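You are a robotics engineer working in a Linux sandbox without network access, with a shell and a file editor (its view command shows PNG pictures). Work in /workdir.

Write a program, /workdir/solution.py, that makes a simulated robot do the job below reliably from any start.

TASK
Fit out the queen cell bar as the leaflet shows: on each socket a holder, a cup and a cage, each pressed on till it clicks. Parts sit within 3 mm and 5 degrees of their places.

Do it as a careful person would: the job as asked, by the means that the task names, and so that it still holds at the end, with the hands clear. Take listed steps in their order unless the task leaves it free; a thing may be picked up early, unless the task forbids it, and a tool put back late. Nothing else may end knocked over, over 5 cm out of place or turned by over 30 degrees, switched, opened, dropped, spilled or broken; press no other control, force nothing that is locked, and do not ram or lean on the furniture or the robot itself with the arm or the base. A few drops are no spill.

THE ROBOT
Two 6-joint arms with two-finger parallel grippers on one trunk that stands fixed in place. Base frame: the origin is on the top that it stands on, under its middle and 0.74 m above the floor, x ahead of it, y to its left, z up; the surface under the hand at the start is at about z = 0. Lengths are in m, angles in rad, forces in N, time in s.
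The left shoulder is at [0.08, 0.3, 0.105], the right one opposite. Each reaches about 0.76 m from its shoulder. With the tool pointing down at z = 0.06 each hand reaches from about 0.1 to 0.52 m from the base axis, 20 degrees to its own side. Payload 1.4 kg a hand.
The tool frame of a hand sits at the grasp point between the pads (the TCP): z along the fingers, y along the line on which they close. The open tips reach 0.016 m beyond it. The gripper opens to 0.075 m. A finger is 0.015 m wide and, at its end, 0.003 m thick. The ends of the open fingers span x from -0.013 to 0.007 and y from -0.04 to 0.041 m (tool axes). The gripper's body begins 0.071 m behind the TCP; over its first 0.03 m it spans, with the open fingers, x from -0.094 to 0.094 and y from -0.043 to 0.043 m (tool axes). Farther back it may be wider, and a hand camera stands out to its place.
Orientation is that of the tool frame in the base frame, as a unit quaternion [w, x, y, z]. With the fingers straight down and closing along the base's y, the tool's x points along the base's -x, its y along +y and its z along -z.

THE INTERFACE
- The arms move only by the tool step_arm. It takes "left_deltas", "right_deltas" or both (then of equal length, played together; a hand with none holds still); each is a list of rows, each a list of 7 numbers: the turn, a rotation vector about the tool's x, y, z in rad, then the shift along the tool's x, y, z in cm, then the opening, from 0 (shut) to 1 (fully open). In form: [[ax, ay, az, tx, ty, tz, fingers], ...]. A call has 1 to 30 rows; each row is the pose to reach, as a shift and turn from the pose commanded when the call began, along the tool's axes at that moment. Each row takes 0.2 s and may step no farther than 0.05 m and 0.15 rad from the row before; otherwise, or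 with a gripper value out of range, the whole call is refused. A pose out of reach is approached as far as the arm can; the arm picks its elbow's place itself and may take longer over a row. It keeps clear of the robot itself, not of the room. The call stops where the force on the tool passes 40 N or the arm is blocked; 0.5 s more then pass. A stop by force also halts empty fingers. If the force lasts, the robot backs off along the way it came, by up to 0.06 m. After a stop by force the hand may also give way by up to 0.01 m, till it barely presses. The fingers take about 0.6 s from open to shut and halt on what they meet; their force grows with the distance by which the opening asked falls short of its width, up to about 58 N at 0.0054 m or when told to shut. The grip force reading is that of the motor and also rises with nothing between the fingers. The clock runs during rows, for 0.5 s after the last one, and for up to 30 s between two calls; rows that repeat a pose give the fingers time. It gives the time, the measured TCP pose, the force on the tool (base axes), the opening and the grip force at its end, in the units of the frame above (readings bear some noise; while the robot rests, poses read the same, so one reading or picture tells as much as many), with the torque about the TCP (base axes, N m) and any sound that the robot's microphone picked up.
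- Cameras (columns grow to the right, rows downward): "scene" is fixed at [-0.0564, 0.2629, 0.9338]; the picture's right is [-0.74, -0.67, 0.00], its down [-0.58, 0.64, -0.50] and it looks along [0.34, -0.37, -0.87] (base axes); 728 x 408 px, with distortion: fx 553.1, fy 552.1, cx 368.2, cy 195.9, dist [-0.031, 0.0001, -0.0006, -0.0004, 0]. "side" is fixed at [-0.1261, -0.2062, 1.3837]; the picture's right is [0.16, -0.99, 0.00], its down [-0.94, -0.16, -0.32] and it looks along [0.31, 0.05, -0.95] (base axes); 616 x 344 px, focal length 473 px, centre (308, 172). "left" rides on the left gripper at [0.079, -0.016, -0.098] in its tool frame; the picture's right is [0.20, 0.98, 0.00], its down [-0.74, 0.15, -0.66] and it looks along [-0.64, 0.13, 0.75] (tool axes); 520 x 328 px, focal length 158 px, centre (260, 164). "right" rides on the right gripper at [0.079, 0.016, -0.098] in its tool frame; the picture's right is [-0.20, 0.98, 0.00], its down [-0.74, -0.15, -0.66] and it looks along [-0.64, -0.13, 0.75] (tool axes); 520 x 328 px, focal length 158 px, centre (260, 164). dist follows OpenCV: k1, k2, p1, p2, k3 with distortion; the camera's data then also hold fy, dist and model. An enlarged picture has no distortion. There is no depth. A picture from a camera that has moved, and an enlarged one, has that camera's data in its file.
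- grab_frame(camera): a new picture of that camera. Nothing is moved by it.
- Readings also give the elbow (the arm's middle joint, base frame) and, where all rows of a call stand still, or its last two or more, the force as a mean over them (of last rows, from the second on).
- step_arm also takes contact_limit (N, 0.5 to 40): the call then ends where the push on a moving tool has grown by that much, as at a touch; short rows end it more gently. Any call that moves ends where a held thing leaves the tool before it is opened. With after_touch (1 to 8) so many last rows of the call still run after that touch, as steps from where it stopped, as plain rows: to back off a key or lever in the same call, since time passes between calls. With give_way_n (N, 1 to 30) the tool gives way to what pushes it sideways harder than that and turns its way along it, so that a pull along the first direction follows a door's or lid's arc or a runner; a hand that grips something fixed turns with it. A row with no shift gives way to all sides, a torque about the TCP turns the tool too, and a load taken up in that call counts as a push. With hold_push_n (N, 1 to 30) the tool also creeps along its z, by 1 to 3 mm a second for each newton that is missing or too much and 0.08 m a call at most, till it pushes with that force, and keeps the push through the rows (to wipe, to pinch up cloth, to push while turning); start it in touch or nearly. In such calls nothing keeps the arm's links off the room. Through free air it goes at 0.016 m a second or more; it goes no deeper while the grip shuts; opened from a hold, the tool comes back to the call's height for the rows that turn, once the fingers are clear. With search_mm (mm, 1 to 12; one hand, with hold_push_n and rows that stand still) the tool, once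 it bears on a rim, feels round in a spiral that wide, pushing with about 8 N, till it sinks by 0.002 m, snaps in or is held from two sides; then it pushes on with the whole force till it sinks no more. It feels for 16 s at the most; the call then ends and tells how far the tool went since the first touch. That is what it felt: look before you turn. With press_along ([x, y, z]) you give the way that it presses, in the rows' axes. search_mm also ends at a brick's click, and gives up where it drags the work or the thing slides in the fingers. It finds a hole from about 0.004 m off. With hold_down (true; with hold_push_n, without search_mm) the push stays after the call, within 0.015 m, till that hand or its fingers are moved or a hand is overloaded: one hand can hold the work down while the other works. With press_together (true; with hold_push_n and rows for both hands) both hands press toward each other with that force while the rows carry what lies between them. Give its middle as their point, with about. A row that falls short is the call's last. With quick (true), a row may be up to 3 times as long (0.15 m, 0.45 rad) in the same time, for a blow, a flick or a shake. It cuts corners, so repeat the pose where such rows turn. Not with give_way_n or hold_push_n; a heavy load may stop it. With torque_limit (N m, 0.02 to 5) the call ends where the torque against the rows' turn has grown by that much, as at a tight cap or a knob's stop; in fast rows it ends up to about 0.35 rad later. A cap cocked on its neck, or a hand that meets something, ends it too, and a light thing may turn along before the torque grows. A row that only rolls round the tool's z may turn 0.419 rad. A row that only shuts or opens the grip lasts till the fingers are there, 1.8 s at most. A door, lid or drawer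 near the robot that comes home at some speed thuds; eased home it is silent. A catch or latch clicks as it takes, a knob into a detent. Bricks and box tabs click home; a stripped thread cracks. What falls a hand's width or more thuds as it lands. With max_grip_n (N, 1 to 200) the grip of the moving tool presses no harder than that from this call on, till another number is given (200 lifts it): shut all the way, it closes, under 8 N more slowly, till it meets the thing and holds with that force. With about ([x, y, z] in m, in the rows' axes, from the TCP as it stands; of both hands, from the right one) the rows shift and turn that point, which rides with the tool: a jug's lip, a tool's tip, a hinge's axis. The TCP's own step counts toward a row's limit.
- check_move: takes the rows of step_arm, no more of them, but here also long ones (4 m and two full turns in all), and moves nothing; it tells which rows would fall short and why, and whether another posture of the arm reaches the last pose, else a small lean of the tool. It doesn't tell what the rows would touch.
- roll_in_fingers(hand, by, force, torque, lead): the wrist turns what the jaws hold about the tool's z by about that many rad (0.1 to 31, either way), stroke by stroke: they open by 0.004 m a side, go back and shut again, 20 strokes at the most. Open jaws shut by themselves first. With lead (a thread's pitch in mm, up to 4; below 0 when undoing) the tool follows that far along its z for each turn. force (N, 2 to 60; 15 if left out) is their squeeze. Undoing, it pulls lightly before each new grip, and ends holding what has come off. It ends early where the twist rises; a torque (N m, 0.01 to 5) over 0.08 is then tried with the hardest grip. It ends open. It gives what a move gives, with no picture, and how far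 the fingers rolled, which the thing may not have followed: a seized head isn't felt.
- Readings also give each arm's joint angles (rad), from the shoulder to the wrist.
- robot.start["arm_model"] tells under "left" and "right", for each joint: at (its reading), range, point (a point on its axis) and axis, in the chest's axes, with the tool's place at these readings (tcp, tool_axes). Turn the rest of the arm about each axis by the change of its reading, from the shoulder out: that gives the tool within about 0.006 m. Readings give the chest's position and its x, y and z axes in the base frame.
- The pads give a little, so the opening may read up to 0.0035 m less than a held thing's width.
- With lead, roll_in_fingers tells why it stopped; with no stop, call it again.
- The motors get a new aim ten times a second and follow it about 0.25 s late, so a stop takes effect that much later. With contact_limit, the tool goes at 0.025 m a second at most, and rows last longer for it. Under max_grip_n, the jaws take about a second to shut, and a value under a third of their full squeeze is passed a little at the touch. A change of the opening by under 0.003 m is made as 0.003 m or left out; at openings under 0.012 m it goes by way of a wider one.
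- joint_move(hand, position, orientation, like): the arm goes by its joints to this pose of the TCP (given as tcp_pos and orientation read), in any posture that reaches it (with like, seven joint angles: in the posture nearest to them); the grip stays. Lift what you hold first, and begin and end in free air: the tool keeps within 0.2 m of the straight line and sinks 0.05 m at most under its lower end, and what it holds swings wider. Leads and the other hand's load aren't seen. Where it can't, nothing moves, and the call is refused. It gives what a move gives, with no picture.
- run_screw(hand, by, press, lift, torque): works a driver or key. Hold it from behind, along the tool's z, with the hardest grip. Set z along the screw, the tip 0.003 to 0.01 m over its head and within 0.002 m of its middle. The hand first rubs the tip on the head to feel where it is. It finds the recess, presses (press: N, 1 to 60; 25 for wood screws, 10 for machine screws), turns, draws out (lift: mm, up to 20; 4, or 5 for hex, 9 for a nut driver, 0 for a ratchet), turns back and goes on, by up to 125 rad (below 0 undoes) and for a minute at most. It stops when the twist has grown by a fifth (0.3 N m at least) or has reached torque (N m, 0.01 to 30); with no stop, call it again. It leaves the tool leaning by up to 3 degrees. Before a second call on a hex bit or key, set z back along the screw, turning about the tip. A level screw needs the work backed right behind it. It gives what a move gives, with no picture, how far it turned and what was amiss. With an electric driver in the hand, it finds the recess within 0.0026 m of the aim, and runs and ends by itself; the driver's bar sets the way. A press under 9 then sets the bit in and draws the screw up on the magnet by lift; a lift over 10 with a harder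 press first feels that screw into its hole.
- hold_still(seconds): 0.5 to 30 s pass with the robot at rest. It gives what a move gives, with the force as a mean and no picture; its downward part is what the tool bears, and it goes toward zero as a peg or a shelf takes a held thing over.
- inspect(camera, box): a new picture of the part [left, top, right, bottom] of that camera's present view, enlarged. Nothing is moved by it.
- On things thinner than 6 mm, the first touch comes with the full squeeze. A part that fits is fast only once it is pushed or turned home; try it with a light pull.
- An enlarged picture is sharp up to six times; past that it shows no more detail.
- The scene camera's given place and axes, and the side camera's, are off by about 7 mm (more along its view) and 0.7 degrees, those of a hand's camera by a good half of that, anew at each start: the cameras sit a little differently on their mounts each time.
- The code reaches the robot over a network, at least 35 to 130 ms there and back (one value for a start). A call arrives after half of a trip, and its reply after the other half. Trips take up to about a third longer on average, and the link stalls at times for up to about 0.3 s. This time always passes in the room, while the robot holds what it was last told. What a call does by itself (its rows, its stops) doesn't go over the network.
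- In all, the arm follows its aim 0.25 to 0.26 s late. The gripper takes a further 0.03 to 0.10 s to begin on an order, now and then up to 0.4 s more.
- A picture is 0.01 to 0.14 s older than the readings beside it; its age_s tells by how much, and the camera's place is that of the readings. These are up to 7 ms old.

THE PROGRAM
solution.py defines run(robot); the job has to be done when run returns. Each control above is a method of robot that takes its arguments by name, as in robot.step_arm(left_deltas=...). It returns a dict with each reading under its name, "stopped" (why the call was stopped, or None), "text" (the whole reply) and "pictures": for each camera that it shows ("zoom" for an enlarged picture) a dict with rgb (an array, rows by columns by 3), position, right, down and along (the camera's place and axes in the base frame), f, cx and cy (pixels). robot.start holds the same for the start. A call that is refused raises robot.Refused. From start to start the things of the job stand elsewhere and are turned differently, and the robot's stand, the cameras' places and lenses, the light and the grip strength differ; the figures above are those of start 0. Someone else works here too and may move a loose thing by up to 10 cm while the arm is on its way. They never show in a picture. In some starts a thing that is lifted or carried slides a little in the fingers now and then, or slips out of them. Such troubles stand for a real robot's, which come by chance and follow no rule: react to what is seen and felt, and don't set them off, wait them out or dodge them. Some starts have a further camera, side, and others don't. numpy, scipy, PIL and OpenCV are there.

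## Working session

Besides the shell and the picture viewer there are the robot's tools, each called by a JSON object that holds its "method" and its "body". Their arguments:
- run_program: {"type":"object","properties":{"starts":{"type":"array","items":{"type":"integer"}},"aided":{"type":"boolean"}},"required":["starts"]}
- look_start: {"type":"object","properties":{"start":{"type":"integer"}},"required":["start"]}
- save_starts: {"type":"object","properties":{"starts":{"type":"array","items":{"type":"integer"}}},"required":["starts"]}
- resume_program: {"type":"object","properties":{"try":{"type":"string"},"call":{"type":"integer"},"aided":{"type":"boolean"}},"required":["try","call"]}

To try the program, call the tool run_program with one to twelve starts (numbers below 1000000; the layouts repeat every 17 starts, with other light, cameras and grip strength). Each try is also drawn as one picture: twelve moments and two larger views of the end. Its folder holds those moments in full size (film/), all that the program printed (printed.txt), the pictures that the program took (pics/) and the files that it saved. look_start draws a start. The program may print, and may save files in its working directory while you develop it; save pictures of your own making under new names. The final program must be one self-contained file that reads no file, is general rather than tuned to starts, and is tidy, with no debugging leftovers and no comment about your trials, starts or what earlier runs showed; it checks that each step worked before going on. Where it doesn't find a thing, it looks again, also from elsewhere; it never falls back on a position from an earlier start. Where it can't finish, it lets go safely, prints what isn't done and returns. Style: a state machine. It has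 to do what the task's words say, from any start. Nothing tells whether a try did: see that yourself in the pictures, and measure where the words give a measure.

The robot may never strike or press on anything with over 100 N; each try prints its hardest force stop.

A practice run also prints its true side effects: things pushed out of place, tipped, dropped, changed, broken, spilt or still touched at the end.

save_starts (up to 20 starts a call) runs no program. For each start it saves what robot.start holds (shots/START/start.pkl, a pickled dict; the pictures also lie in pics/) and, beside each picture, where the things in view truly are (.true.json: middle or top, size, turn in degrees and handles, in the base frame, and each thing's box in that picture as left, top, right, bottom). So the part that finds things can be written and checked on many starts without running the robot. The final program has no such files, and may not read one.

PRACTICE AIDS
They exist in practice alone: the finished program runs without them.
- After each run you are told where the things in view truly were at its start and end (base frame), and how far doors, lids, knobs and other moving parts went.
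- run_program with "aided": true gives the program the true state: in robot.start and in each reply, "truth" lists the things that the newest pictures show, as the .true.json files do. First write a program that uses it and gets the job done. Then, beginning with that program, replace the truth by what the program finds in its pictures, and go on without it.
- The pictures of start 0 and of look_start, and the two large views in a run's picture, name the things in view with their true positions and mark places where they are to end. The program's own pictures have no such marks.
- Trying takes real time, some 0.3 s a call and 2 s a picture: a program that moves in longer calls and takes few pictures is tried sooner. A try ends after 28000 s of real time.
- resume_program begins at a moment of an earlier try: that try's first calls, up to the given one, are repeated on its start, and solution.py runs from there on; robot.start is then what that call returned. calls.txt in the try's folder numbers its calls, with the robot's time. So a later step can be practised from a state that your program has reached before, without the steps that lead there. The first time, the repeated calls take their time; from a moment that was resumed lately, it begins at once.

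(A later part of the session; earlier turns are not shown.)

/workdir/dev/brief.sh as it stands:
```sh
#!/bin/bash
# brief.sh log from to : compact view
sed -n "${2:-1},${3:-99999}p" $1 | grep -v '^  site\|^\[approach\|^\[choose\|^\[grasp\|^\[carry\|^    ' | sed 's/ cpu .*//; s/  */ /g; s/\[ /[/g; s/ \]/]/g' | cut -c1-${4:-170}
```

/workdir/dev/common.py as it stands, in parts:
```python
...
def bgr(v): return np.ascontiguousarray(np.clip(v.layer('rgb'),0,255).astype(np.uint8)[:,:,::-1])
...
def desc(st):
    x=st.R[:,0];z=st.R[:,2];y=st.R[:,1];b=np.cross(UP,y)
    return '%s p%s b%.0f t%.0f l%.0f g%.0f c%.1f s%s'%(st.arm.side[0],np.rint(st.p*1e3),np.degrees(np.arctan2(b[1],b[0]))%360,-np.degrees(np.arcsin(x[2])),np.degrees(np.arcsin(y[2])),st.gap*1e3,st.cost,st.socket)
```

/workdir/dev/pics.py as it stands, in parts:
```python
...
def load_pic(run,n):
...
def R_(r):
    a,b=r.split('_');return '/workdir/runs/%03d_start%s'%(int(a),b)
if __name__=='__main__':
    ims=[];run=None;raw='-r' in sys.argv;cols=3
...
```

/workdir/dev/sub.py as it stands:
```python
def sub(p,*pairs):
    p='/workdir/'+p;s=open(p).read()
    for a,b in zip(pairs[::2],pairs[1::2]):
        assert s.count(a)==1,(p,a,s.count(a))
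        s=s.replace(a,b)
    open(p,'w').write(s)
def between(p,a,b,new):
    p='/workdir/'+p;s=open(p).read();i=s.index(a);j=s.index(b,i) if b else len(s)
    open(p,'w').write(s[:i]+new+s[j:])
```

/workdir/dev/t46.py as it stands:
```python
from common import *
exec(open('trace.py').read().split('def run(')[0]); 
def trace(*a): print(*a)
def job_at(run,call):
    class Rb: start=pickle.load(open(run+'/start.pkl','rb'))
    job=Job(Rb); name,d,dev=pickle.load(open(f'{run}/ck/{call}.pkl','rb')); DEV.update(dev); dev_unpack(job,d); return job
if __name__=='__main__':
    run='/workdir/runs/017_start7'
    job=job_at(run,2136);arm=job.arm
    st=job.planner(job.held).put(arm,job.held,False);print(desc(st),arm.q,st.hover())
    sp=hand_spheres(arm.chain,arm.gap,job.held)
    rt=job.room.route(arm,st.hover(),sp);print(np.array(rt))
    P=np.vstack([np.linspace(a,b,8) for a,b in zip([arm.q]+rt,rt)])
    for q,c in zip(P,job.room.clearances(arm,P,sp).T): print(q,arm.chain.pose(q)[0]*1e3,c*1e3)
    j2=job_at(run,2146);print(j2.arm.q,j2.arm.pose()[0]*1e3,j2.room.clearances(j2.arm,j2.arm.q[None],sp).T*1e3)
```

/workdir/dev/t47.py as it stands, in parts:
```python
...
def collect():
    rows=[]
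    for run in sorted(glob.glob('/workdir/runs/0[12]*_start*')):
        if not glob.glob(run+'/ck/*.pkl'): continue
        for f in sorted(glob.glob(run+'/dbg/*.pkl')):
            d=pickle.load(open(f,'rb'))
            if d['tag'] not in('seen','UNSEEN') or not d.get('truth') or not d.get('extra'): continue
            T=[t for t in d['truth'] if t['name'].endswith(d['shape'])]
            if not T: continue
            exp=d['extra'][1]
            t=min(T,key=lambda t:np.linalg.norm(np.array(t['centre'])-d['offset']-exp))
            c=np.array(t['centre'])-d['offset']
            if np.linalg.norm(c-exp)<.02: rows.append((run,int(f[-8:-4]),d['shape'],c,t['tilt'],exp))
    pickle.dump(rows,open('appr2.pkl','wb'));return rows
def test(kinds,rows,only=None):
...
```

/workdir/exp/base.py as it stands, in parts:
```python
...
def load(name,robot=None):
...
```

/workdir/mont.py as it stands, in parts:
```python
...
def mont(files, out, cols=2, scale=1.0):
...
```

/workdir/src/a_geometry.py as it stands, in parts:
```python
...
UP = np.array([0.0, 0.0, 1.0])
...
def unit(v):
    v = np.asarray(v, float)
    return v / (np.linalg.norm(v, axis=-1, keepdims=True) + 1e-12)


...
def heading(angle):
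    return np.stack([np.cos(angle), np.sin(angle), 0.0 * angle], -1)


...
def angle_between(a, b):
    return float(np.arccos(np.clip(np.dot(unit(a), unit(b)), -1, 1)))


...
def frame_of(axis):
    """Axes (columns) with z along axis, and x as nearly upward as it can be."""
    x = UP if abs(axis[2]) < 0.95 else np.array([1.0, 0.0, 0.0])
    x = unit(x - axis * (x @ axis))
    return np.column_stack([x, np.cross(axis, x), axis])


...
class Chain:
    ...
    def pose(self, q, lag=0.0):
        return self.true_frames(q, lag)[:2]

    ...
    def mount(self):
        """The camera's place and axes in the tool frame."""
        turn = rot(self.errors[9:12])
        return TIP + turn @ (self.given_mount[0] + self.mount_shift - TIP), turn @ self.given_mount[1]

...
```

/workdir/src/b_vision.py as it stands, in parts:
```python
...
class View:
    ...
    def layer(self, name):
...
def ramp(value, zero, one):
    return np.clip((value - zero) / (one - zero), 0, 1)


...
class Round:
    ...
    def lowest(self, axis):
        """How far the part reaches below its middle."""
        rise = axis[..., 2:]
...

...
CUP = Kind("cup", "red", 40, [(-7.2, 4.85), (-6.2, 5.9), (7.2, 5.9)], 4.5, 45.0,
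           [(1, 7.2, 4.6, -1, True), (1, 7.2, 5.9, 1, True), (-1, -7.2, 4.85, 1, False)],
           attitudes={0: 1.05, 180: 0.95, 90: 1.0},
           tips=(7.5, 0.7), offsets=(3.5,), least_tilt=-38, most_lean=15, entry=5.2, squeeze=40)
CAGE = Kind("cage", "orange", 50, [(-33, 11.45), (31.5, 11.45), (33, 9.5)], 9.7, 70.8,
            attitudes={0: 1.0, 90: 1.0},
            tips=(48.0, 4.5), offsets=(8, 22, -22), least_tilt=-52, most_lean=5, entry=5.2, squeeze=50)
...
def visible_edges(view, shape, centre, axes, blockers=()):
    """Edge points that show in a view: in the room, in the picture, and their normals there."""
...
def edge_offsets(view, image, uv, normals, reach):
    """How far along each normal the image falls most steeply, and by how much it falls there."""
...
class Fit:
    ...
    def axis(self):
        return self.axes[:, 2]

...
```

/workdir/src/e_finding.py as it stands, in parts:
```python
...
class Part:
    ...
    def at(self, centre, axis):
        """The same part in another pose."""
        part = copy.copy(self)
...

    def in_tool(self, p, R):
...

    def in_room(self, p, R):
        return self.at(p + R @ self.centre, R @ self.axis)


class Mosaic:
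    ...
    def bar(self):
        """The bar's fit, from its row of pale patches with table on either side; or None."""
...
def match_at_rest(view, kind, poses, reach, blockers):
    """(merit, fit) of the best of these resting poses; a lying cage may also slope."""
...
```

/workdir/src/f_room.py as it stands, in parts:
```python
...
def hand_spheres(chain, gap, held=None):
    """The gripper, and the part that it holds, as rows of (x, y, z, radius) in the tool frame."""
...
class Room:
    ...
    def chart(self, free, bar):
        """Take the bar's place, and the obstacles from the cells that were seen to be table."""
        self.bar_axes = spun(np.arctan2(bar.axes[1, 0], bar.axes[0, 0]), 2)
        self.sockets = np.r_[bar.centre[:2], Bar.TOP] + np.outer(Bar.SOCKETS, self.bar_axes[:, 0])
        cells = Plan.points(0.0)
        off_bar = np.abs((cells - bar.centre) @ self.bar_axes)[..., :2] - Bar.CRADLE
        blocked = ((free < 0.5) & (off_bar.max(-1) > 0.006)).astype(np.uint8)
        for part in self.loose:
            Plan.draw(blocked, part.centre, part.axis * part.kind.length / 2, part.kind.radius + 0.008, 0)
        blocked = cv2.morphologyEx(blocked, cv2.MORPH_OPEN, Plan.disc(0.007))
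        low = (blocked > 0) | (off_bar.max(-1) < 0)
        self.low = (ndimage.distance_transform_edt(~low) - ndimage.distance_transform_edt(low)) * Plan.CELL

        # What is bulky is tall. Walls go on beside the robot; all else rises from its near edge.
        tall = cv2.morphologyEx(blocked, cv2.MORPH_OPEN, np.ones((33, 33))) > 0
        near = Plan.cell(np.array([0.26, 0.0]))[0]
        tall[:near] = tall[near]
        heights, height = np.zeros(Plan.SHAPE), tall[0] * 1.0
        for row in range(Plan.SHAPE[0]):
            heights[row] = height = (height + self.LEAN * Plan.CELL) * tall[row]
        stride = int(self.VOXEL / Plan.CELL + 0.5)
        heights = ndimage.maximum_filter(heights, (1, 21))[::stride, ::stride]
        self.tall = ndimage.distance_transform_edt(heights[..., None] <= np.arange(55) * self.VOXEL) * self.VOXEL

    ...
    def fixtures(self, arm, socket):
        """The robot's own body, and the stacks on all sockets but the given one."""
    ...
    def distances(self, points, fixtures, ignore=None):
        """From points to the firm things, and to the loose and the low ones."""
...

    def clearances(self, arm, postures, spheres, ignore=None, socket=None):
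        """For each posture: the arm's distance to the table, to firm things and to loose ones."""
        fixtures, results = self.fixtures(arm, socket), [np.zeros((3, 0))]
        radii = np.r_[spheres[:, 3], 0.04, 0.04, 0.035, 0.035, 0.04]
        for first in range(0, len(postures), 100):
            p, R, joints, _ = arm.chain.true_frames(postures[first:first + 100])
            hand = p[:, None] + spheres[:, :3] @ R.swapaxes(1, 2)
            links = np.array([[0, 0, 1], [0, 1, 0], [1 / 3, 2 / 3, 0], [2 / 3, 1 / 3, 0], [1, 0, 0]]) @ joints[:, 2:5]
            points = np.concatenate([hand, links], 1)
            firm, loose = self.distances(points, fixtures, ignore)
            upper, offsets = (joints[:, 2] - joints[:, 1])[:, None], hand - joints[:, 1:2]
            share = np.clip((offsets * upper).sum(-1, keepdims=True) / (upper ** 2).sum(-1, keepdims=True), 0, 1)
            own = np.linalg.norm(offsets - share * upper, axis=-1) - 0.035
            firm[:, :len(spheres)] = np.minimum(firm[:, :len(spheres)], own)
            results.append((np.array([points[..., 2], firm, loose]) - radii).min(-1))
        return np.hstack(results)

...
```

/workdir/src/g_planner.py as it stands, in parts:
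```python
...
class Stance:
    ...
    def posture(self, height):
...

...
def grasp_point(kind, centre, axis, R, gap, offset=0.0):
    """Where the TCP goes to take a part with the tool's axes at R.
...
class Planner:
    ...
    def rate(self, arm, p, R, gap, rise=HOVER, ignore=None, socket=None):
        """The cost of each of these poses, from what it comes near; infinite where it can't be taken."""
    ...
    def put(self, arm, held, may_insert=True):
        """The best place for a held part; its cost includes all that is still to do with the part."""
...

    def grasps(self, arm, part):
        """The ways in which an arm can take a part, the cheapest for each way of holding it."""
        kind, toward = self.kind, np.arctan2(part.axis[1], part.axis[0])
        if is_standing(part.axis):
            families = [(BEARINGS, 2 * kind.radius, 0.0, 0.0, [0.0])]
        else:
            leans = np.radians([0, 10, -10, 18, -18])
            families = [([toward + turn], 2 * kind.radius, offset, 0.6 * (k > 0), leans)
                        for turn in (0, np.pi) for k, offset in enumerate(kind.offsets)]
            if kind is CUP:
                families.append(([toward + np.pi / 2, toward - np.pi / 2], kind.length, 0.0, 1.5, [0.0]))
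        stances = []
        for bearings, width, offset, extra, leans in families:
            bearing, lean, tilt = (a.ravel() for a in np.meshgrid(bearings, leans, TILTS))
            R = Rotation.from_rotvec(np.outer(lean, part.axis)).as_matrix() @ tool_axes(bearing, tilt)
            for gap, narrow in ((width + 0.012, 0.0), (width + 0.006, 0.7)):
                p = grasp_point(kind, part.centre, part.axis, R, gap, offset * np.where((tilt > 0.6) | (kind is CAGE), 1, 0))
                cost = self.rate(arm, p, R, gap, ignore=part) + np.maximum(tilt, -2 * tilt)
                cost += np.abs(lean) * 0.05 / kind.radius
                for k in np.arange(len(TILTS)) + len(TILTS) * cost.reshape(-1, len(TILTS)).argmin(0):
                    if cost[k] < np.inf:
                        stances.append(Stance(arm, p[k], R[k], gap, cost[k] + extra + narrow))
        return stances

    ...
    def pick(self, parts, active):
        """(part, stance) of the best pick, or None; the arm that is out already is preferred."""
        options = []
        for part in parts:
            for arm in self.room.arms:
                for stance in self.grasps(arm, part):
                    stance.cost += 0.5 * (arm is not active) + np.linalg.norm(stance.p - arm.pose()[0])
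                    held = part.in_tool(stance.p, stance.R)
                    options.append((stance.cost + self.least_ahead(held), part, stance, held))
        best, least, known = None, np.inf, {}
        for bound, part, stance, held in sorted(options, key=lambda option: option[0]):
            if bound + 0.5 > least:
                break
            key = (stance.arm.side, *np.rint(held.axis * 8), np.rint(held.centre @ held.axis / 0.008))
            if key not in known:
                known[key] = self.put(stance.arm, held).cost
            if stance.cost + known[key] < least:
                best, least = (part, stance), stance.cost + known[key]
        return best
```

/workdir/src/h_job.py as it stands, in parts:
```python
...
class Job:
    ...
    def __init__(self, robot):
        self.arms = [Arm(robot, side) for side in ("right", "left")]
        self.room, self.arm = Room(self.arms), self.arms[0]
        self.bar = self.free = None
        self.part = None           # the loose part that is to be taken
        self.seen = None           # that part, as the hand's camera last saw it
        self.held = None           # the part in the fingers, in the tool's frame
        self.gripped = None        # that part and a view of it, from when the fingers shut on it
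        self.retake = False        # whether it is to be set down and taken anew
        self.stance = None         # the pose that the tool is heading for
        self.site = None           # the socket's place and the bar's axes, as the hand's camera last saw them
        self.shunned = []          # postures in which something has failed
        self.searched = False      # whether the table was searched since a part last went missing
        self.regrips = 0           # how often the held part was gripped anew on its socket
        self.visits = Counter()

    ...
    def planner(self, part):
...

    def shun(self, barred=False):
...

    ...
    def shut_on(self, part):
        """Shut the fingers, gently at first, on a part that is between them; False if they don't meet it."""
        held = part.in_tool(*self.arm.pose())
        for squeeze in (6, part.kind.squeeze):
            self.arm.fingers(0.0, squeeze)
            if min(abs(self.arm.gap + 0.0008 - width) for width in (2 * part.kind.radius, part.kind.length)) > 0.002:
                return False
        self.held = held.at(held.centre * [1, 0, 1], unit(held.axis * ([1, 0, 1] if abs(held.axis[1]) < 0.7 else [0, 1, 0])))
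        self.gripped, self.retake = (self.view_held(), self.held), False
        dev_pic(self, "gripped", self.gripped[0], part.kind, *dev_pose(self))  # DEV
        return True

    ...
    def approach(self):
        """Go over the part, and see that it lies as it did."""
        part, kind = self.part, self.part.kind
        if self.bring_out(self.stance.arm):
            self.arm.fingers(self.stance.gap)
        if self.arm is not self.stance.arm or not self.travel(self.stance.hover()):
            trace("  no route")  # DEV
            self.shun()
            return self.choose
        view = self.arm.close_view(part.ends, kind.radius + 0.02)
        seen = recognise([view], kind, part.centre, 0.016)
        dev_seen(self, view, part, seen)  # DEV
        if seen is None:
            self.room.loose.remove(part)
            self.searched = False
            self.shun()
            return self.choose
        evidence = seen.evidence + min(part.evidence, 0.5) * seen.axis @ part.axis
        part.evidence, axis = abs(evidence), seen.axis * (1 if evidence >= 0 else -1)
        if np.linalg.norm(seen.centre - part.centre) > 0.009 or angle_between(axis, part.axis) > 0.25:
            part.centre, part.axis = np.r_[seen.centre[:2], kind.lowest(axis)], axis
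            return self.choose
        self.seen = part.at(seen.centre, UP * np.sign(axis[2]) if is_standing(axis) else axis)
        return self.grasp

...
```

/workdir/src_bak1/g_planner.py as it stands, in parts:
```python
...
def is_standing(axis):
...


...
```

View /workdir/v/a.png

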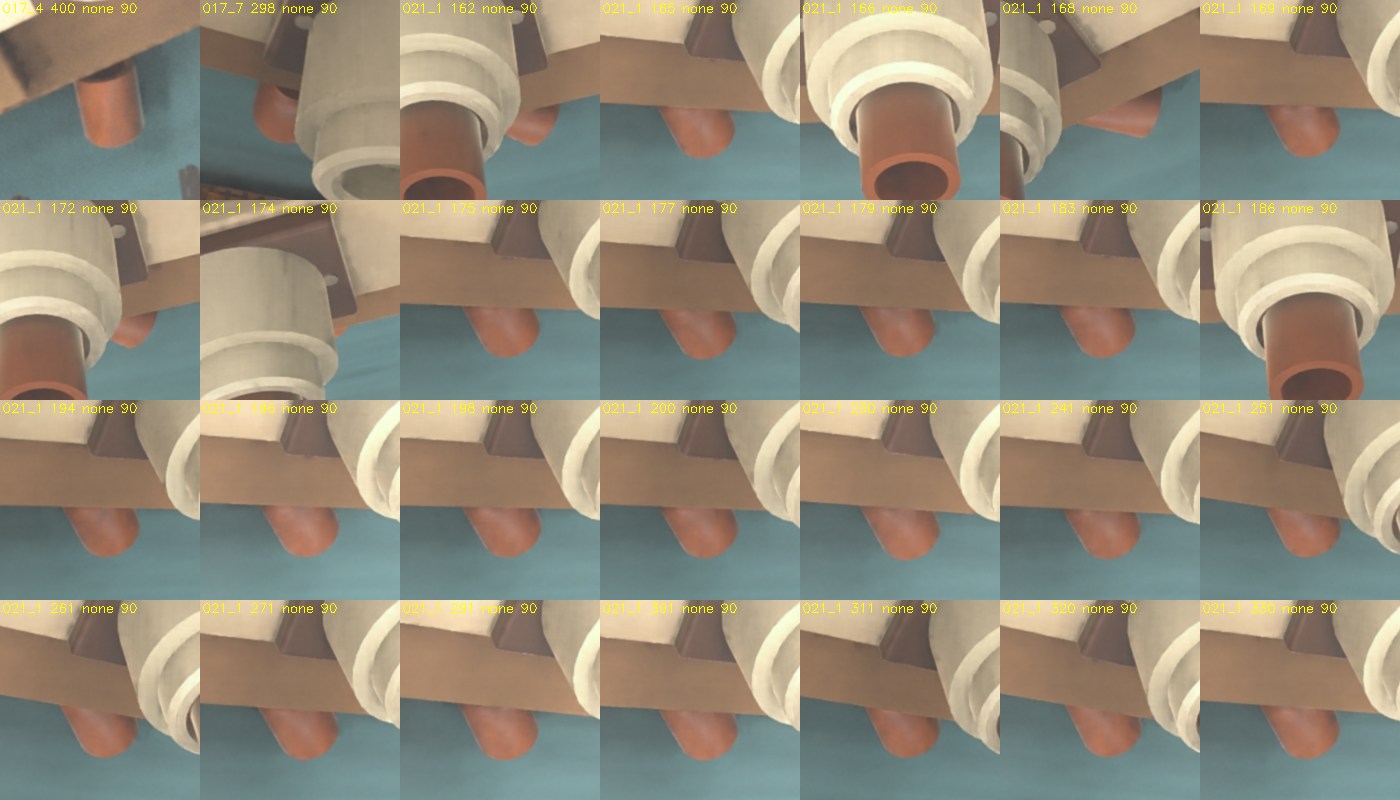

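```bash
cd /workdir/dev; cat > t48.py <<'EOF'
from pics import *
rows=pickle.load(open('appr2.pkl','rb'))
def merits(v,exp):
    kind=CUP;ground=exp*[1,1,0];out={}
    for tilt in (0,180,90):
        t=np.radians(tilt);angles=np.arange(0,np.pi,np.pi/12)
        axes=np.sin(t)*heading(angles if tilt==90 else np.zeros(1))+np.cos(t)*UP
        m,f=match_at_rest(v,kind,[(ground+UP*kind.lowest(a),frame_of(a)) for a in axes],0.016,())
        out[tilt]=(m-(f.support if f else 0),f.support if f else 0,f)
    return out
if __name__=='__main__':
  R={0:[],90:[],180:[]}
  for i,(run,n,k,c,tilt,exp) in enumerate(rows):
    t=round(tilt/90)*90
    if k!='cup' or (t!=180 and i%3): continue
    v,d=load_pic(run,n);m=merits(v,exp)
    f=m[180][2];ring=0
    if f:
        pts,uv,nn=visible_edges(v,CUP,f.centre,f.axes);loc=(pts-f.centre)@f.axes
        s=(np.abs(loc[:,2]+.0072)<1e-5)&(loc[:,:2]@((v.place-f.centre)@f.axes)[:2]>0)
        if s.sum()>3:
            miss,fall=edge_offsets(v,v.layer('cream'),uv[s],nn[s],2.0);ring=np.median(fall)
    R[t].append([n,*m[0][:2],*m[90][:2],*m[180][:2],ring])
  for t in R:
    a=np.array(R[t]);print(t,len(a));d=a[:,5]+a[:,6]-a[:,3]-a[:,4]
    print(np.c_[a,d][np.argsort(d if t==180 else -d)][:12])
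EOF
python3 t48.py
```

```text
0 58
[[295.     0.59   0.99   0.61   0.19   0.59   0.8    0.     0.6 ]
 [195.     0.57   0.99   0.74   0.22   0.45   0.77   0.     0.26]
 [570.     0.62   0.98   0.66   0.3    0.45   0.75   0.     0.24]
 [216.     0.55   1.     0.55   0.32   0.41   0.7    0.     0.23]
 [360.     0.69   1.     0.61   0.39   0.43   0.75   0.     0.18]
 [194.     0.54   0.96   0.76   0.32   0.46   0.78   0.     0.15]
 [337.     0.62   1.     0.74   0.34   0.46   0.77   0.     0.15]
 [150.     0.63   1.     0.66   0.47   0.43   0.75   0.     0.06]
 [169.     0.58   0.98   0.66   0.48   0.41   0.77   0.     0.04]
 [107.     0.64   1.     0.71   0.49   0.44   0.78   0.     0.02]
 [ 82.     0.64   1.     0.78   0.4    0.47   0.72   0.     0.01]
 [173.     0.37   1.     0.57   0.43   0.23   0.77   0.    -0.  ]]
90 120
[[169.     0.     0.     0.58   0.38   0.54   0.5    7.31   0.07]
 [320.     0.     0.     0.58   0.4    0.55   0.51   6.77   0.07]
 [230.     0.     0.     0.62   0.42   0.56   0.51   8.13   0.03]
 [175.     0.     0.     0.59   0.37   0.53   0.43   2.5   -0.  ]
 [196.     0.     0.     0.63   0.36   0.55   0.44   5.4   -0.  ]
 [271.     0.     0.     0.63   0.39   0.55   0.42   4.72  -0.06]
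 [241.     0.     0.     0.64   0.44   0.56   0.44   7.49  -0.06]
 [192.     0.     0.     0.6    0.63   0.54   0.54   4.6   -0.15]
 [400.     0.     0.     0.62   0.43   0.62   0.29   3.07  -0.15]
 [181.     0.     0.     0.61   0.6    0.53   0.51   0.    -0.16]
 [301.     0.     0.     0.64   0.52   0.55   0.39   0.    -0.22]
 [100.     0.     0.     0.65   0.49   0.57   0.34   8.53  -0.22]]
180 39
[[168.     0.     0.     0.9    0.8    0.77   0.94  17.46   0.01]
 [170.     0.     0.     0.83   0.78   0.69   0.94  46.57   0.02]
 [182.     0.     0.     0.9    0.78   0.77   0.93  16.93   0.02]
 [173.     0.     0.     0.91   0.78   0.77   0.94  14.94   0.03]
 [184.     0.     0.     0.91   0.8    0.79   0.96  16.85   0.04]
 [194.     0.     0.     0.87   0.74   0.71   0.96  57.35   0.05]
 [300.     0.     0.     0.87   0.74   0.69   0.97  55.87   0.05]
 [240.     0.     0.     0.87   0.73   0.7    0.95  60.68   0.05]
 [270.     0.     0.     0.87   0.74   0.7    0.97  58.41   0.06]
 [178.     0.     0.     0.9    0.77   0.78   0.95  20.66   0.06]
 [280.     0.     0.     0.86   0.74   0.68   0.98  54.02   0.06]
 [180.     0.     0.     0.88   0.77   0.75   0.96  16.75   0.06]]
```

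```bash
cd /workdir/dev; python3 - <<'EOF'
from sub import *
sub('src/b_vision.py',"attitudes={0: 1.05, 180: 0.95, 90: 1.0}","attitudes={0: 1.08, 180: 1.06, 90: 1.0}",
"offsets=(3.5,)","offsets=(3.5, 6.5, -6.5)")
sub('src/f_room.py',"low = (blocked > 0) | (off_bar.max(-1) < 0)","low = (blocked > 0) | (off_bar.max(-1) < 0.004)",
'''    def clearances(self''','''    def hiddenness(self, arm, p, R, part):
        """From 0 to 1, how much of a part is hidden from the hand's camera at each of these poses."""
        sight = unit(p + R @ arm.chain.mount()[0] - part.centre)
        points = part.centre + sight[:, None] * np.arange(0.012, 0.09, 0.006)[:, None]
        return ramp(np.minimum(*self.distances(points, self.fixtures(arm, None), part)).min(1), 0.003, -0.004)

    def clearances(self''')
sub('src/g_planner.py',
'''                p = grasp_point(kind, part.centre, part.axis, R, gap, offset * np.where((tilt > 0.6) | (kind is CAGE), 1, 0))
                cost = self.rate(arm, p, R, gap, ignore=part) + np.maximum(tilt, -2 * tilt)
                cost += np.abs(lean) * 0.05 / kind.radius
''','''                p = grasp_point(kind, part.centre, part.axis, R, gap, offset * ((tilt > 0.6) | (kind is CAGE or extra > 0)))
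                cost = self.rate(arm, p, R, gap, ignore=part) + np.maximum(tilt, -2 * tilt)
                cost += np.abs(lean) * 0.05 / kind.radius + 4 * self.STEP * self.room.hiddenness(arm, p, R, part)
                if part.evidence < 0.3 and not is_standing(part.axis):      # only an end shows which is its top
                    cost += self.STEP * ramp(tilt, 0, -0.5)
''')
sub('src/h_job.py',
'''        if np.linalg.norm(seen.centre - part.centre) > 0.009 or angle_between(axis, part.axis) > 0.25:
            part.centre, part.axis = np.r_[seen.centre[:2], kind.lowest(axis)], axis
            return self.choose
''','''        if np.hypot(*(seen.centre - part.centre)[:2]) > 0.009 or angle_between(axis, part.axis) > 0.25:
            part.centre, part.axis = np.r_[seen.centre[:2], kind.lowest(axis)], axis
            self.surprises += 1
            if self.surprises > 1:
                self.shun()
            return self.choose
        self.surprises = 0
''','''        self.regrips = 0           # how''','''        self.surprises = 0         # how many approaches in a row found the part otherwise than expected
        self.regrips = 0           # how''')
EOF
python3 t47.py cup | tail -2
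cat > t49.py <<'EOF'
from t46 import *
run='/workdir/runs/021_start1'
cks=sorted(int(f.split('/')[-1][:-4]) for f in glob.glob(run+'/ck/*.pkl'))
for c in cks:
    job=job_at(run,c)
    if job.room.filled.sum()==9: break
print(c,job.room.filled)
part=[p for p in job.room.loose if p.kind is CUP][0];print(part.centre,part.axis,part.evidence,job.bar.centre)
for i in range(6):
    t=time.time();pl=job.planner(part);p,st=pl.pick([part],job.arm);job.stance=st
    held=part.in_tool(st.p,st.R)
    print(desc(st),held.centre*1e3,desc(pl.put(st.arm,held)),job.room.clearances(st.arm,st.posture(0)[None],hand_spheres(st.arm.chain,st.gap),part).T*1e3,time.time()-t);job.shun()
EOF
python3 t49.py
```

```text
[(('cup', 0, 'ok'), 149), (('cup', 90, 'none'), 32), (('cup', 90, 'ok'), 351), (('cup', 180, 'ok'), 39)]
{('cup', 90): array([-2.04,  1.92,  4.96]), ('cup', 0): array([0.06, 1.2 , 3.9 ]), ('cup', 180): array([0.71, 1.42, 3.48])}
1326 [2 2 2 2 1]
[ 0.29 -0.17  0.01] [-0.78 -0.63  0.01] 0.1428358678919426 [ 0.25 -0.18  0.02]
l p[ 294. -163.   19.] b39 t43 l10 g24 c14.2 sNone [-0.3   0.   19.33] l p[ 166. -102.   20.] b90 t44 l0 g24 c7.8 sNone [[ 1.43  2.18 -7.67]] 0.8498399257659912
r p[ 295. -172.   20.] b219 t-14 l18 g18 c14.5 sNone [ 5.04 -0.   17.04] r p[ 231. -422.   21.] b195 t-14 l0 g24 c7.7 sNone [[ 0.92 25.49 -3.99]] 0.7422688007354736
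l p[ 291. -164.   20.] b39 t41 l18 g18 c14.7 sNone [ 2.54 -0.   17.95] l p[ 166. -105.   21.] b90 t44 l0 g24 c7.8 sNone [[ 1.45 12.69 -7.67]] 0.7523078918457031
l p[ 290. -163.   22.] b39 t28 l18 g24 c15.1 sNone [-0.46  0.   19.48] l p[ 166. -106.   23.] b90 t30 l0 g24 c7.8 sNone [[ 1.35  6.61 -7.67]] 0.8533055782318115
r p[ 294. -170.   19.] b219 t-15 l10 g18 c16.2 sNone [ 5.42  0.   15.61] r p[ 231. -422.   20.] b195 t-14 l0 g24 c7.7 sNone [[ 0.9  25.39 -3.67]] 0.8964738845825195
l p[ 294. -163.   19.] b39 t43 l10 g24 c17.2 sNone [-0.3   0.   19.33] l p[ 166. -102.   20.] b90 t44 l0 g24 c7.8 sNone [[ 1.43  2.18 -7.67]] 0.8554842472076416
```

```bash
cd /workdir/dev; python3 - <<'EOF'
from sub import *
sub('src/b_vision.py',"offsets=(3.5, 6.5, -6.5)","offsets=(3.5,)")
sub('src/g_planner.py',
'''            if kind is CUP:
                families.append(([toward + np.pi / 2, toward - np.pi / 2], kind.length, 0.0, 1.5, [0.0]))
        stances = []
        for bearings, width, offset, extra, leans in families:
''','''            if kind is CUP:       # out of a tight place, it is taken by its two faces or by one end
                families.append(([toward + np.pi / 2, toward - np.pi / 2], kind.length, 0.0, 1.5, [0.0]))
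                families += [(toward + turn + np.array([0, 0.35, -0.35]), 2 * kind.radius, offset, 2.0, leans)
                             for turn in (0, np.pi) for offset in (0.0065, -0.0065)]
        stances = []
        for bearings, width, offset, extra, leans in families:
            if extra > 1 and any(stance.cost < extra for stance in stances):
                break
''','''                if part.evidence < 0.3 and not is_standing(part.axis):      # only an end shows which is its top
                    cost += self.STEP * ramp(tilt, 0, -0.5)
''','''                if not is_standing(part.axis):
                    cost += 2 * np.abs(np.sin(2 * (bearing - toward)))
                    cost += self.STEP * ramp(tilt, 0, -0.5) * (part.evidence < 0.3)     # only an end shows which is its top
''',"held = part.in_tool(stance.p, stance.R)\n                    options","held = part.in_tool(stance.p, stance.R).between_pads()\n                    options")
sub('src/e_finding.py','''    def in_room(self, p, R):''','''    def between_pads(self):
        """The part, given in the tool's frame, once the fingers have centred and squared it."""
        square = [1, 0, 1] if abs(self.axis[1]) < 0.7 else [0, 1, 0]
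        return self.at(self.centre * [1, 0, 1], unit(self.axis * square))

    def in_room(self, p, R):''')
sub('src/h_job.py','''        held = part.in_tool(*self.arm.pose())
        for squeeze''','''        held = part.in_tool(*self.arm.pose()).between_pads()
        for squeeze''','''        self.held = held.at(held.centre * [1, 0, 1], unit(held.axis * ([1, 0, 1] if abs(held.axis[1]) < 0.7 else [0, 1, 0])))
''','''        self.held = held
''')
EOF
sed -i 's/held=part.in_tool(st.p,st.R)/held=part.in_tool(st.p,st.R).between_pads()/' t49.py; python3 t49.py; cd ..; bash dev/brief.sh runs/021_start5/log.txt 1 9999 150 | grep -n "search\|UNSEEN\|RETAKE\|LOST\|barred\|no route\|REFUS\|lifted\|rim\|no click\|grip False" | head -70
```

```text
1326 [2 2 2 2 1]
[ 0.29 -0.17  0.01] [-0.78 -0.63  0.01] 0.1428358678919426 [ 0.25 -0.18  0.02]
r p[ 295. -173.   20.] b198 t-20 l17 g18 c11.4 sNone [ 4.   -0.   16.84] r p[ 230. -422.   21.] b195 t-14 l0 g24 c7.7 sNone [[ 0.9  27.75  0.33]] 0.8754079341888428
r p[ 294. -171.   19.] b199 t-18 l9 g18 c13.7 sNone [ 4.76 -0.   15.5 ] r p[ 230. -422.   20.] b195 t-14 l0 g24 c7.7 sNone [[ 0.88 28.76 -0.2 ]] 0.7951469421386719
l p[ 292. -165.   19.] b39 t43 l10 g18 c14.4 sNone [ 1.51  0.   16.89] l p[ 166. -105.   19.] b90 t44 l0 g24 c7.8 sNone [[ 1.45  0.71 -7.67]] 0.7757859230041504
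l p[ 291. -164.   20.] b39 t41 l18 g18 c14.7 sNone [ 2.54 -0.   17.95] l p[ 166. -105.   21.] b90 t44 l0 g24 c7.8 sNone [[ 1.45 12.69 -7.67]] 0.7819933891296387
r p[ 295. -170.   20.] b240 t-8 l17 g18 c15.0 sNone [ 5.46  0.   16.47] r p[ 231. -422.   21.] b195 t-14 l0 g24 c7.7 sNone [[ 0.92 23.38 -3.67]] 0.8937304019927979
r p[ 292. -172.   19.] b199 t-3 l9 g24 c15.0 sNone [ 6.3  -0.   13.63] r p[ 255. -421.   20.] b210 t-0 l0 g24 c7.7 sNone [[ 0.87 27.83 -0.41]] 0.904578685760498
160: UNSEEN #96 [419.09 -61.4 6.1] moved [0. 0. 0.] turned 0 ev 0.70 was 0.70 face [23.07 0.57] TRUE-est [-1.22 1.78 -0.1] tilt 90
161:[search] call 768 t 618
166: UNSEEN #98 [356.43 -47.69 5.97] moved [0. 0. 0.] turned 0 ev 0.34 was 0.34 face [9.21 1.41] TRUE-est [-2.56 2.06 0.03] tilt 90
167:[search] call 893 t 694
172: UNSEEN #100 [419.04 -61.75 6.1] moved [0. 0. 0.] turned 0 ev 0.70 was 0.70 face [22.95 0.55] TRUE-est [-1.17 2.12 -0.1] tilt 90
173:[search] call 1032 t 777
276:[search] call 1659 t 1260
311:[search] call 1922 t 1446
316: UNSEEN #184 [418.93 -61.56 6.11] moved [0. 0. 0.] turned 0 ev 0.65 was 0.65 face [23.08 0.61] TRUE-est [-1.06 1.94 -0.11] tilt 90
317:[search] call 2060 t 1530
319:[search] call 2168 t 1581
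384: held #224 like 0.50 second 0.00 slide 6.3 RETAKE gap 21.6 TRUE-est [-1.08 -1.82 -4.19] tilt 3
387: held #226 like 0.54 second 0.00 slide 6.3 RETAKE gap 21.6 TRUE-est [0.09 -1.05 -6.33] tilt 3
412: >no click by readings [-0.84 -1.83 -1.59] cage miss [-0.32 0.1 2.38] centre [-0.22 0.36 2.38] tilt 0.9 cam [-1. 0.] TRUE [-2. 0. 5.2] tilt 1
414: lifted -0.8439 [-0.13 -0.55 5.07]
415: lifted -0.4673 [0.54 -0.98 9.41]
430: >no click by readings [-0.98 -1.25 -4.84] cage miss [-0.34 -1.14 -4.53] centre [-0. -0.69 -4.53] tilt 1.2 cam [-1. -0.01] TRUE [-0. 1. 0.2] tilt 1
432: lifted -1.1031 [0.73 0.57 4.55]
433: lifted -1.2292 [1.67 0.54 9.31]
451: lifted 0.2308 [-2.62 -0.28 8.81]
472: >on rim by readings [-2.55 0.21 4.3] cage miss [-1.83 -1.59 5.03] centre [-1.75 -1.62 5.03] tilt 2.4 cam [0.97 -0.26] TRUE [-2. -1. 5.2] tilt 3
476: >no click by readings [-0.91 -1.71 -6.47] cage miss [1.99 -0.68 -0.38] centre [1.81 -0.24 -0.38] tilt 3.0 cam [0.96 -0.27] TRUE [-0. 0. 0.2] tilt 1
478: lifted -0.0080 [1.15 0.78 4.7]
479: lifted 0.1682 [-0.09 0.04 9.78]
502: >no click by readings [-2.55 -2.41 -4.17] cage miss [-1.38 1.1 0.64] centre [-1.42 1.12 0.64] tilt 0.8 cam [-0.96 0.27] TRUE [-2. 0. 0.2] tilt 3
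504: lifted -1.0475 [-0.61 0.3 5.61]
505: lifted -0.9125 [-1.96 -0.52 8.32]
510: held #309 like 0.49 second 0.00 slide 2.8 RETAKE gap 21.6 TRUE-est [-0.72 -2.67 -4.33] tilt 2
513: held #311 like 0.52 second 0.00 slide 4.2 RETAKE gap 21.6 TRUE-est [-0.83 -1.61 -4.35] tilt 2
542: >no click by readings [-1.13 -2.39 -5.5] cage miss [-0.36 0.42 0.47] centre [-0.12 0.9 0.47] tilt 0.7 cam [-0.86 -0.51] TRUE [-2. 1. 0.2] tilt 1
544: lifted -0.9036 [-0.73 0.73 4.44]
545: lifted -1.2432 [0.51 0.51 9.34]
591: >no click by readings [-1.99 -2.31 -5.6] cage miss [-2.07 -2.29 -5.48] centre [-1.94 -1.92 -5.48] tilt 0.6 cam [-1. -0.] TRUE [-2. 0. 0.2] tilt 2
593: lifted -0.7966 [0.19 -0.57 4.5]
594: lifted -0.4056 [-0.87 -0.06 8.65]
611: >no click by readings [-0.21 -1.95 -5.91] cage miss [0.69 0.2 -0.97] centre [0.93 0.46 -0.97] tilt 0.2 cam [-0.97 -0.26] TRUE [-1. 0. 0.2] tilt 1
613: lifted -0.3952 [0.93 0.21 4.88]
614: lifted -0.5767 [1.28 0.44 9.49]
669: >no click by readings [-2.14 -1.56 -5.33] cage miss [0.16 0.87 -0.2] centre [0.38 1.19 -0.21] tilt 0.1 cam [-1. 0.] TRUE [-2. 1. 0.2] tilt 1
671: lifted 0.2140 [0.37 1.34 4.89]
672: lifted 0.0510 [0.85 1.13 10.5]
726: >no click by readings [-1.74 -1.66 -5.85] cage miss [-1.65 -1.36 -5.61] centre [-1.16 -1.05 -5.61] tilt 1.2 cam [-1. -0.] TRUE [-2. 0. 0.2] tilt 1
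728: lifted -1.0282 [-0.36 0.41 4.28]
729: lifted -1.1755 [-0.3 0.47 8.96]
789:END [3 3 3 3 3] {'survey': 1, 'choose': 55, 'approach': 47, 'grasp': 33, 'carry': 46, 'align': 28, 'press': 24, 'release': 15, 'set_down': 18, 'search
```

```bash
cd /workdir/dev; python3 pics.py 21_5 96 98 184 222 224 226 307 309 311; cd ..; bash dev/brief.sh runs/021_start5/log.txt 1 9999 170 | sed -n '372,416p'
```

```text
 seen #213 [305.6 24.43 32.09] moved [0.01 0.21 -0.91] turned 1 ev 1.00 was 1.24 face [33.49 -0.31] TRUE-est [1.27 -3.06 0.91] tilt 0
 follow #214 sup 0.93 n 114 [305.98 23.9 31.83] tool [2.38 -0.47 53.94] gamma 0.2 side -0.5 gap 34.7 TRUE-est [0.89 -2.52 1.17] tilt 0
 follow #215 sup 0.83 n 109 [305.98 23.97 31.69] tool [1.96 -1.2 31.72] gamma 0.6 side -0.4 gap 34.7 TRUE-est [-0.11 -2.59 1.31] tilt 0
 follow #216 sup 0.85 n 113 [305.81 24.32 32.28] tool [0.88 -1.07 31.77] gamma 0.9 side -0.6 gap 34.7 TRUE-est [0.06 -2.95 0.72] tilt 0
 grip True 0.0218 want [0.5 -0. 31.5] seen [1.11 -0.99 31.73]
 PLAN cage [0.88 -0. 31.77] [0.02 -0. -1.] r p[231. -74. 103.] b180 t-1 l0 g35 c0.0 s1
[align] call 2620 t 1948
 held #218 like 0.61 second 0.00 slide 5.6 gap 21.6 TRUE-est [-1.18 -1.35 -5.9] tilt 4
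 held #220 like 0.55 second 0.00 slide 5.6 gap 21.6 TRUE-est [-1.28 -1.23 -5.] tilt 3
 >align cage miss [-4.43 -4.35 19.47] centre [-4.04 -3.88 19.47] tilt 1.3 cam [-1. -0.] TRUE [-5. -4. 15.2] tilt 3
 held #222 like 0.53 second 0.00 slide 5.6 gap 21.6 TRUE-est [-1.36 -1.53 -4.41] tilt 3
 >align cage miss [-4.71 -3.46 18.85] centre [-4.39 -3.31 18.85] tilt 0.9 cam [-1. 0.] TRUE [-5. -3. 14.2] tilt 3
 held #224 like 0.50 second 0.00 slide 6.3 RETAKE gap 21.6 TRUE-est [-1.08 -1.82 -4.19] tilt 3
 >align cage miss [-5.02 -3.16 18.79] centre [-4.68 -3.11 18.79] tilt 0.9 cam [-1. -0.] TRUE [-5. -3. 14.2] tilt 3
[withdraw] call 2658 t 1976
 held #226 like 0.54 second 0.00 slide 6.3 RETAKE gap 21.6 TRUE-est [0.09 -1.05 -6.33] tilt 3
 PLAN cage [0.98 -0. 25.47] [0.02 -0. -1.] r p[305. -59. 58.] b330 t-1 l0 g35 c3.3 sNone
[set_down] call 2671 t 1987
 touch [0. -1.22 -1.12 -1.61] [1.3, 1.9, 9.6]
 PLAN cage [307.44 -62.01 33.] [0. 0. 1.] r p[307. -62. 64.] b330 t-0 l0 g35 c0.0 sNone
 seen #227 [302.89 -61.14 32.54] moved [-4.55 0.88 -0.46] turned 1 ev 1.00 was 1.50 face [32.6 -0.32] TRUE-est [-1.02 -1.49 0.46] tilt 0
 follow #228 sup 0.96 n 115 [302.18 -59.91 32.66] tool [0.3 -2.53 52.78] gamma 0.3 side -0.4 gap 34.6 TRUE-est [-0.31 -2.72 0.34] tilt 0
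 follow #229 sup 0.90 n 107 [301.83 -59.15 32.81] tool [0.71 -1.64 31.65] gamma 0.4 side -0.7 gap 34.6 TRUE-est [0.04 -3.48 0.19] tilt 0
 follow #230 sup 0.90 n 106 [302.61 -59.48 33.12] tool [1.64 -1.5 31.3] gamma 0.2 side -0.8 gap 34.6 TRUE-est [-0.74 -3.14 -0.12] tilt 0
 grip True 0.0217 want [0.5 -0. 31.5] seen [1.88 -1.49 31.28]
 PLAN cage [1.64 -0. 31.3] [0. -0. -1.] r p[232. -242. 102.] b180 t-0 l0 g35 c0.1 s4
[align] call 2727 t 2034
 held #232 like 0.78 second 0.00 slide 0.0 gap 21.7 TRUE-est [-2.9 -0.75 -1.36] tilt 2
 held #234 like 0.59 second 0.00 slide -3.5 gap 21.6 TRUE-est [-3.46 -0.78 2.83] tilt 1
 >align cage miss [-0.26 -0.72 14.81] centre [-0.43 -0.66 14.81] tilt 0.8 cam [-1. 0.] TRUE [-2. 0. 18.2] tilt 1
 held #236 like 0.55 second 0.00 slide -3.5 gap 21.6 TRUE-est [-3.69 -1.59 2.82] tilt 1
 >align cage miss [-0.15 -0.6 7.82] centre [-0.03 -0.47 7.82] tilt 1.2 cam [-1. -0.] TRUE [-2. 0. 11.2] tilt 1
 held #238 like 0.57 second 0.00 slide -3.5 gap 21.6 TRUE-est [-3.47 -1.95 2.42] tilt 1
 >align cage miss [-0.23 -0.16 7.82] centre [-0.16 -0.04 7.82] tilt 1.1 cam [-1. 0.] TRUE [-2. 0. 11.2] tilt 1
[press] call 2743 t 2043
 touch [0. -3.6 -5.37 -5.82 -6.11] [3.7, 0.4, 9.6]
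 push 10 [-0.21 -1.19 1.07] [0.1, -1.1, 11.4] 0
 push 15 [-0.25 -1.18 0.57] [-0.4, -1.1, 16.4] 0
 push 20 [0.23 -1.16 0.15] [-1.2, 0.1, 21.0] 0
 push 25 [-0.84 -1.83 -1.59] [0.4, 0.3, 25.7] 0
 >no click by readings [-0.84 -1.83 -1.59] cage miss [-0.32 0.1 2.38] centre [-0.22 0.36 2.38] tilt 0.9 cam [-1. 0.] TRUE [-2. 0. 5.2] tilt 1
[withdraw] call 2762 t 2060
 lifted -0.8439 [-0.13 -0.55 5.07]
 lifted -0.4673 [0.54 -0.98 9.41]
 held #243 like 0.75 second 0.00 slide 0.7 gap 21.6 TRUE-est [-3.57 -0.28 -1.93] tilt 0
```

View /workdir/v/a.png

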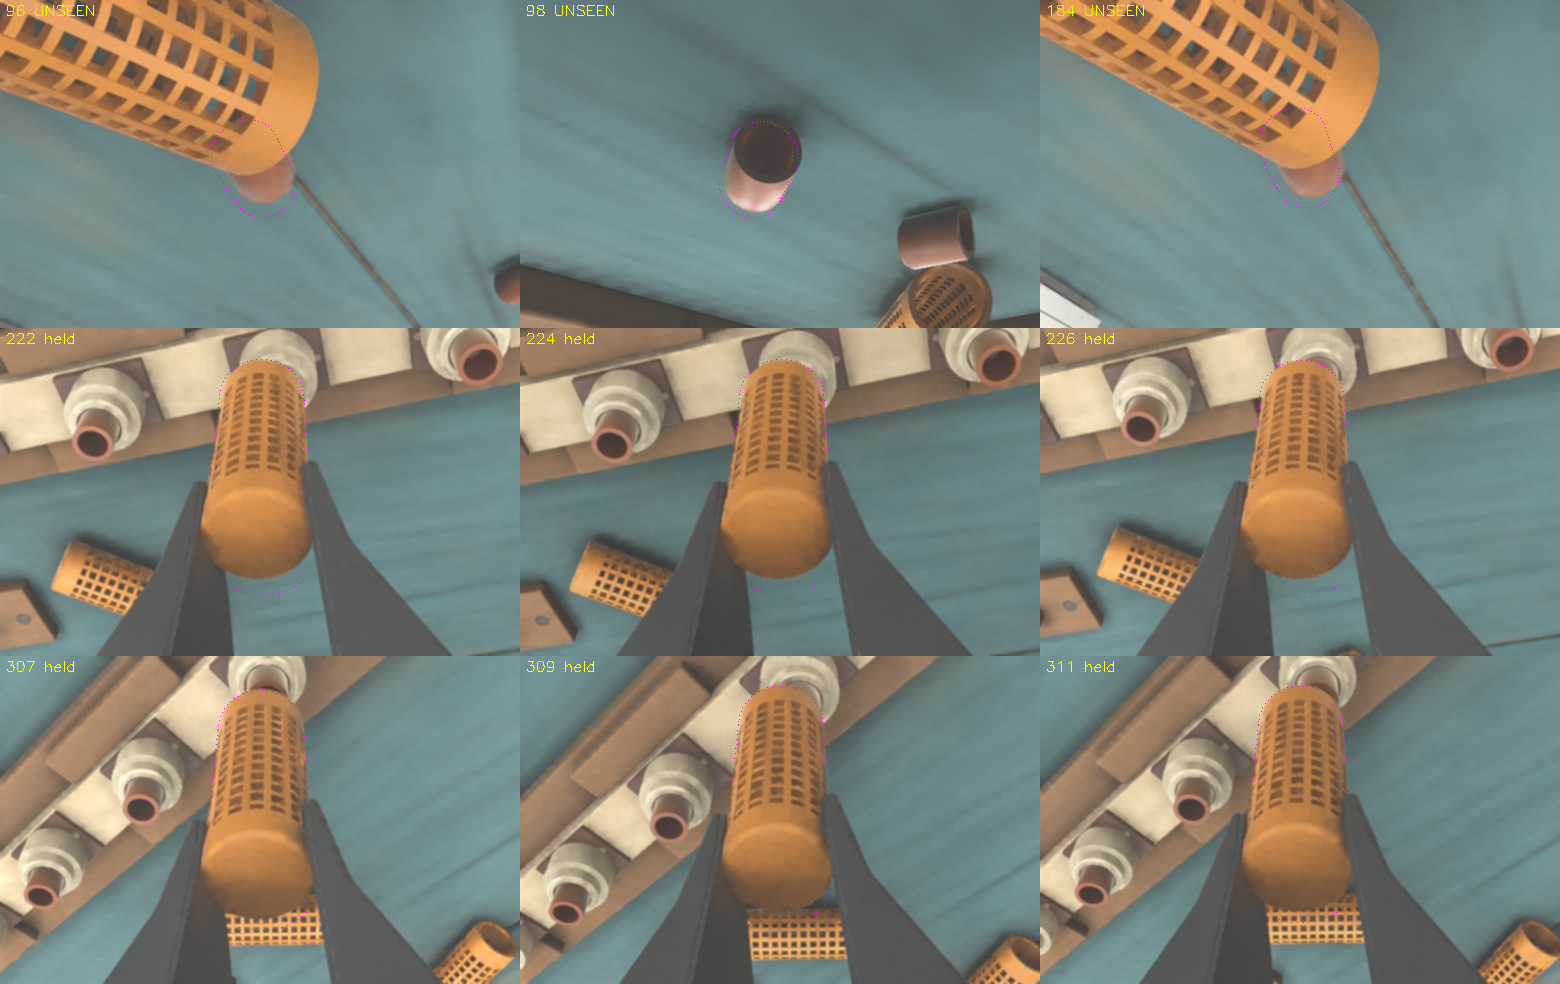

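```bash
cd /workdir/dev; python3 - <<'EOF'
from pics import *
run=R_('21_5');ims=[]
for n in (216,217,218,230,231,232,234,243):
    v,d=load_pic(run,n)
    c=v.tool.T@(d['centre']-v.tcp);a=v.tool.T@d['axes'][:,2]
    # rectify to a common virtual camera so that the pictures can be compared
    if n==216: v0=v
    H=np.array([[v0.f/v.f*1.4,0,(v0.centre[0]-v.centre[0]*v0.f/v.f)*1.4-170],[0,v0.f/v.f*1.4,(v0.centre[1]-v.centre[1]*v0.f/v.f)*1.4]])
    im=cv2.warpAffine(bgr(v),H,(390,460),flags=cv2.INTER_CUBIC)
    _,uv,_=visible_edges(v,CAGE,d['centre'],d['axes'])
    for u in uv@H[:,:2].T+H[:,2]: cv2.circle(im,tuple(int(round(x)) for x in u),1,(255,0,255),-1)
    for y in range(0,460,50): cv2.line(im,(0,y),(390,y),(255,255,255),1)
    cv2.putText(im,'%d %s'%(n,d['tag']),(5,15),0,.5,(0,255,255),1);ims.append(im)
mont(ims,'/workdir/v/a.png',4,1)
EOF
```

```text
(no output)
```

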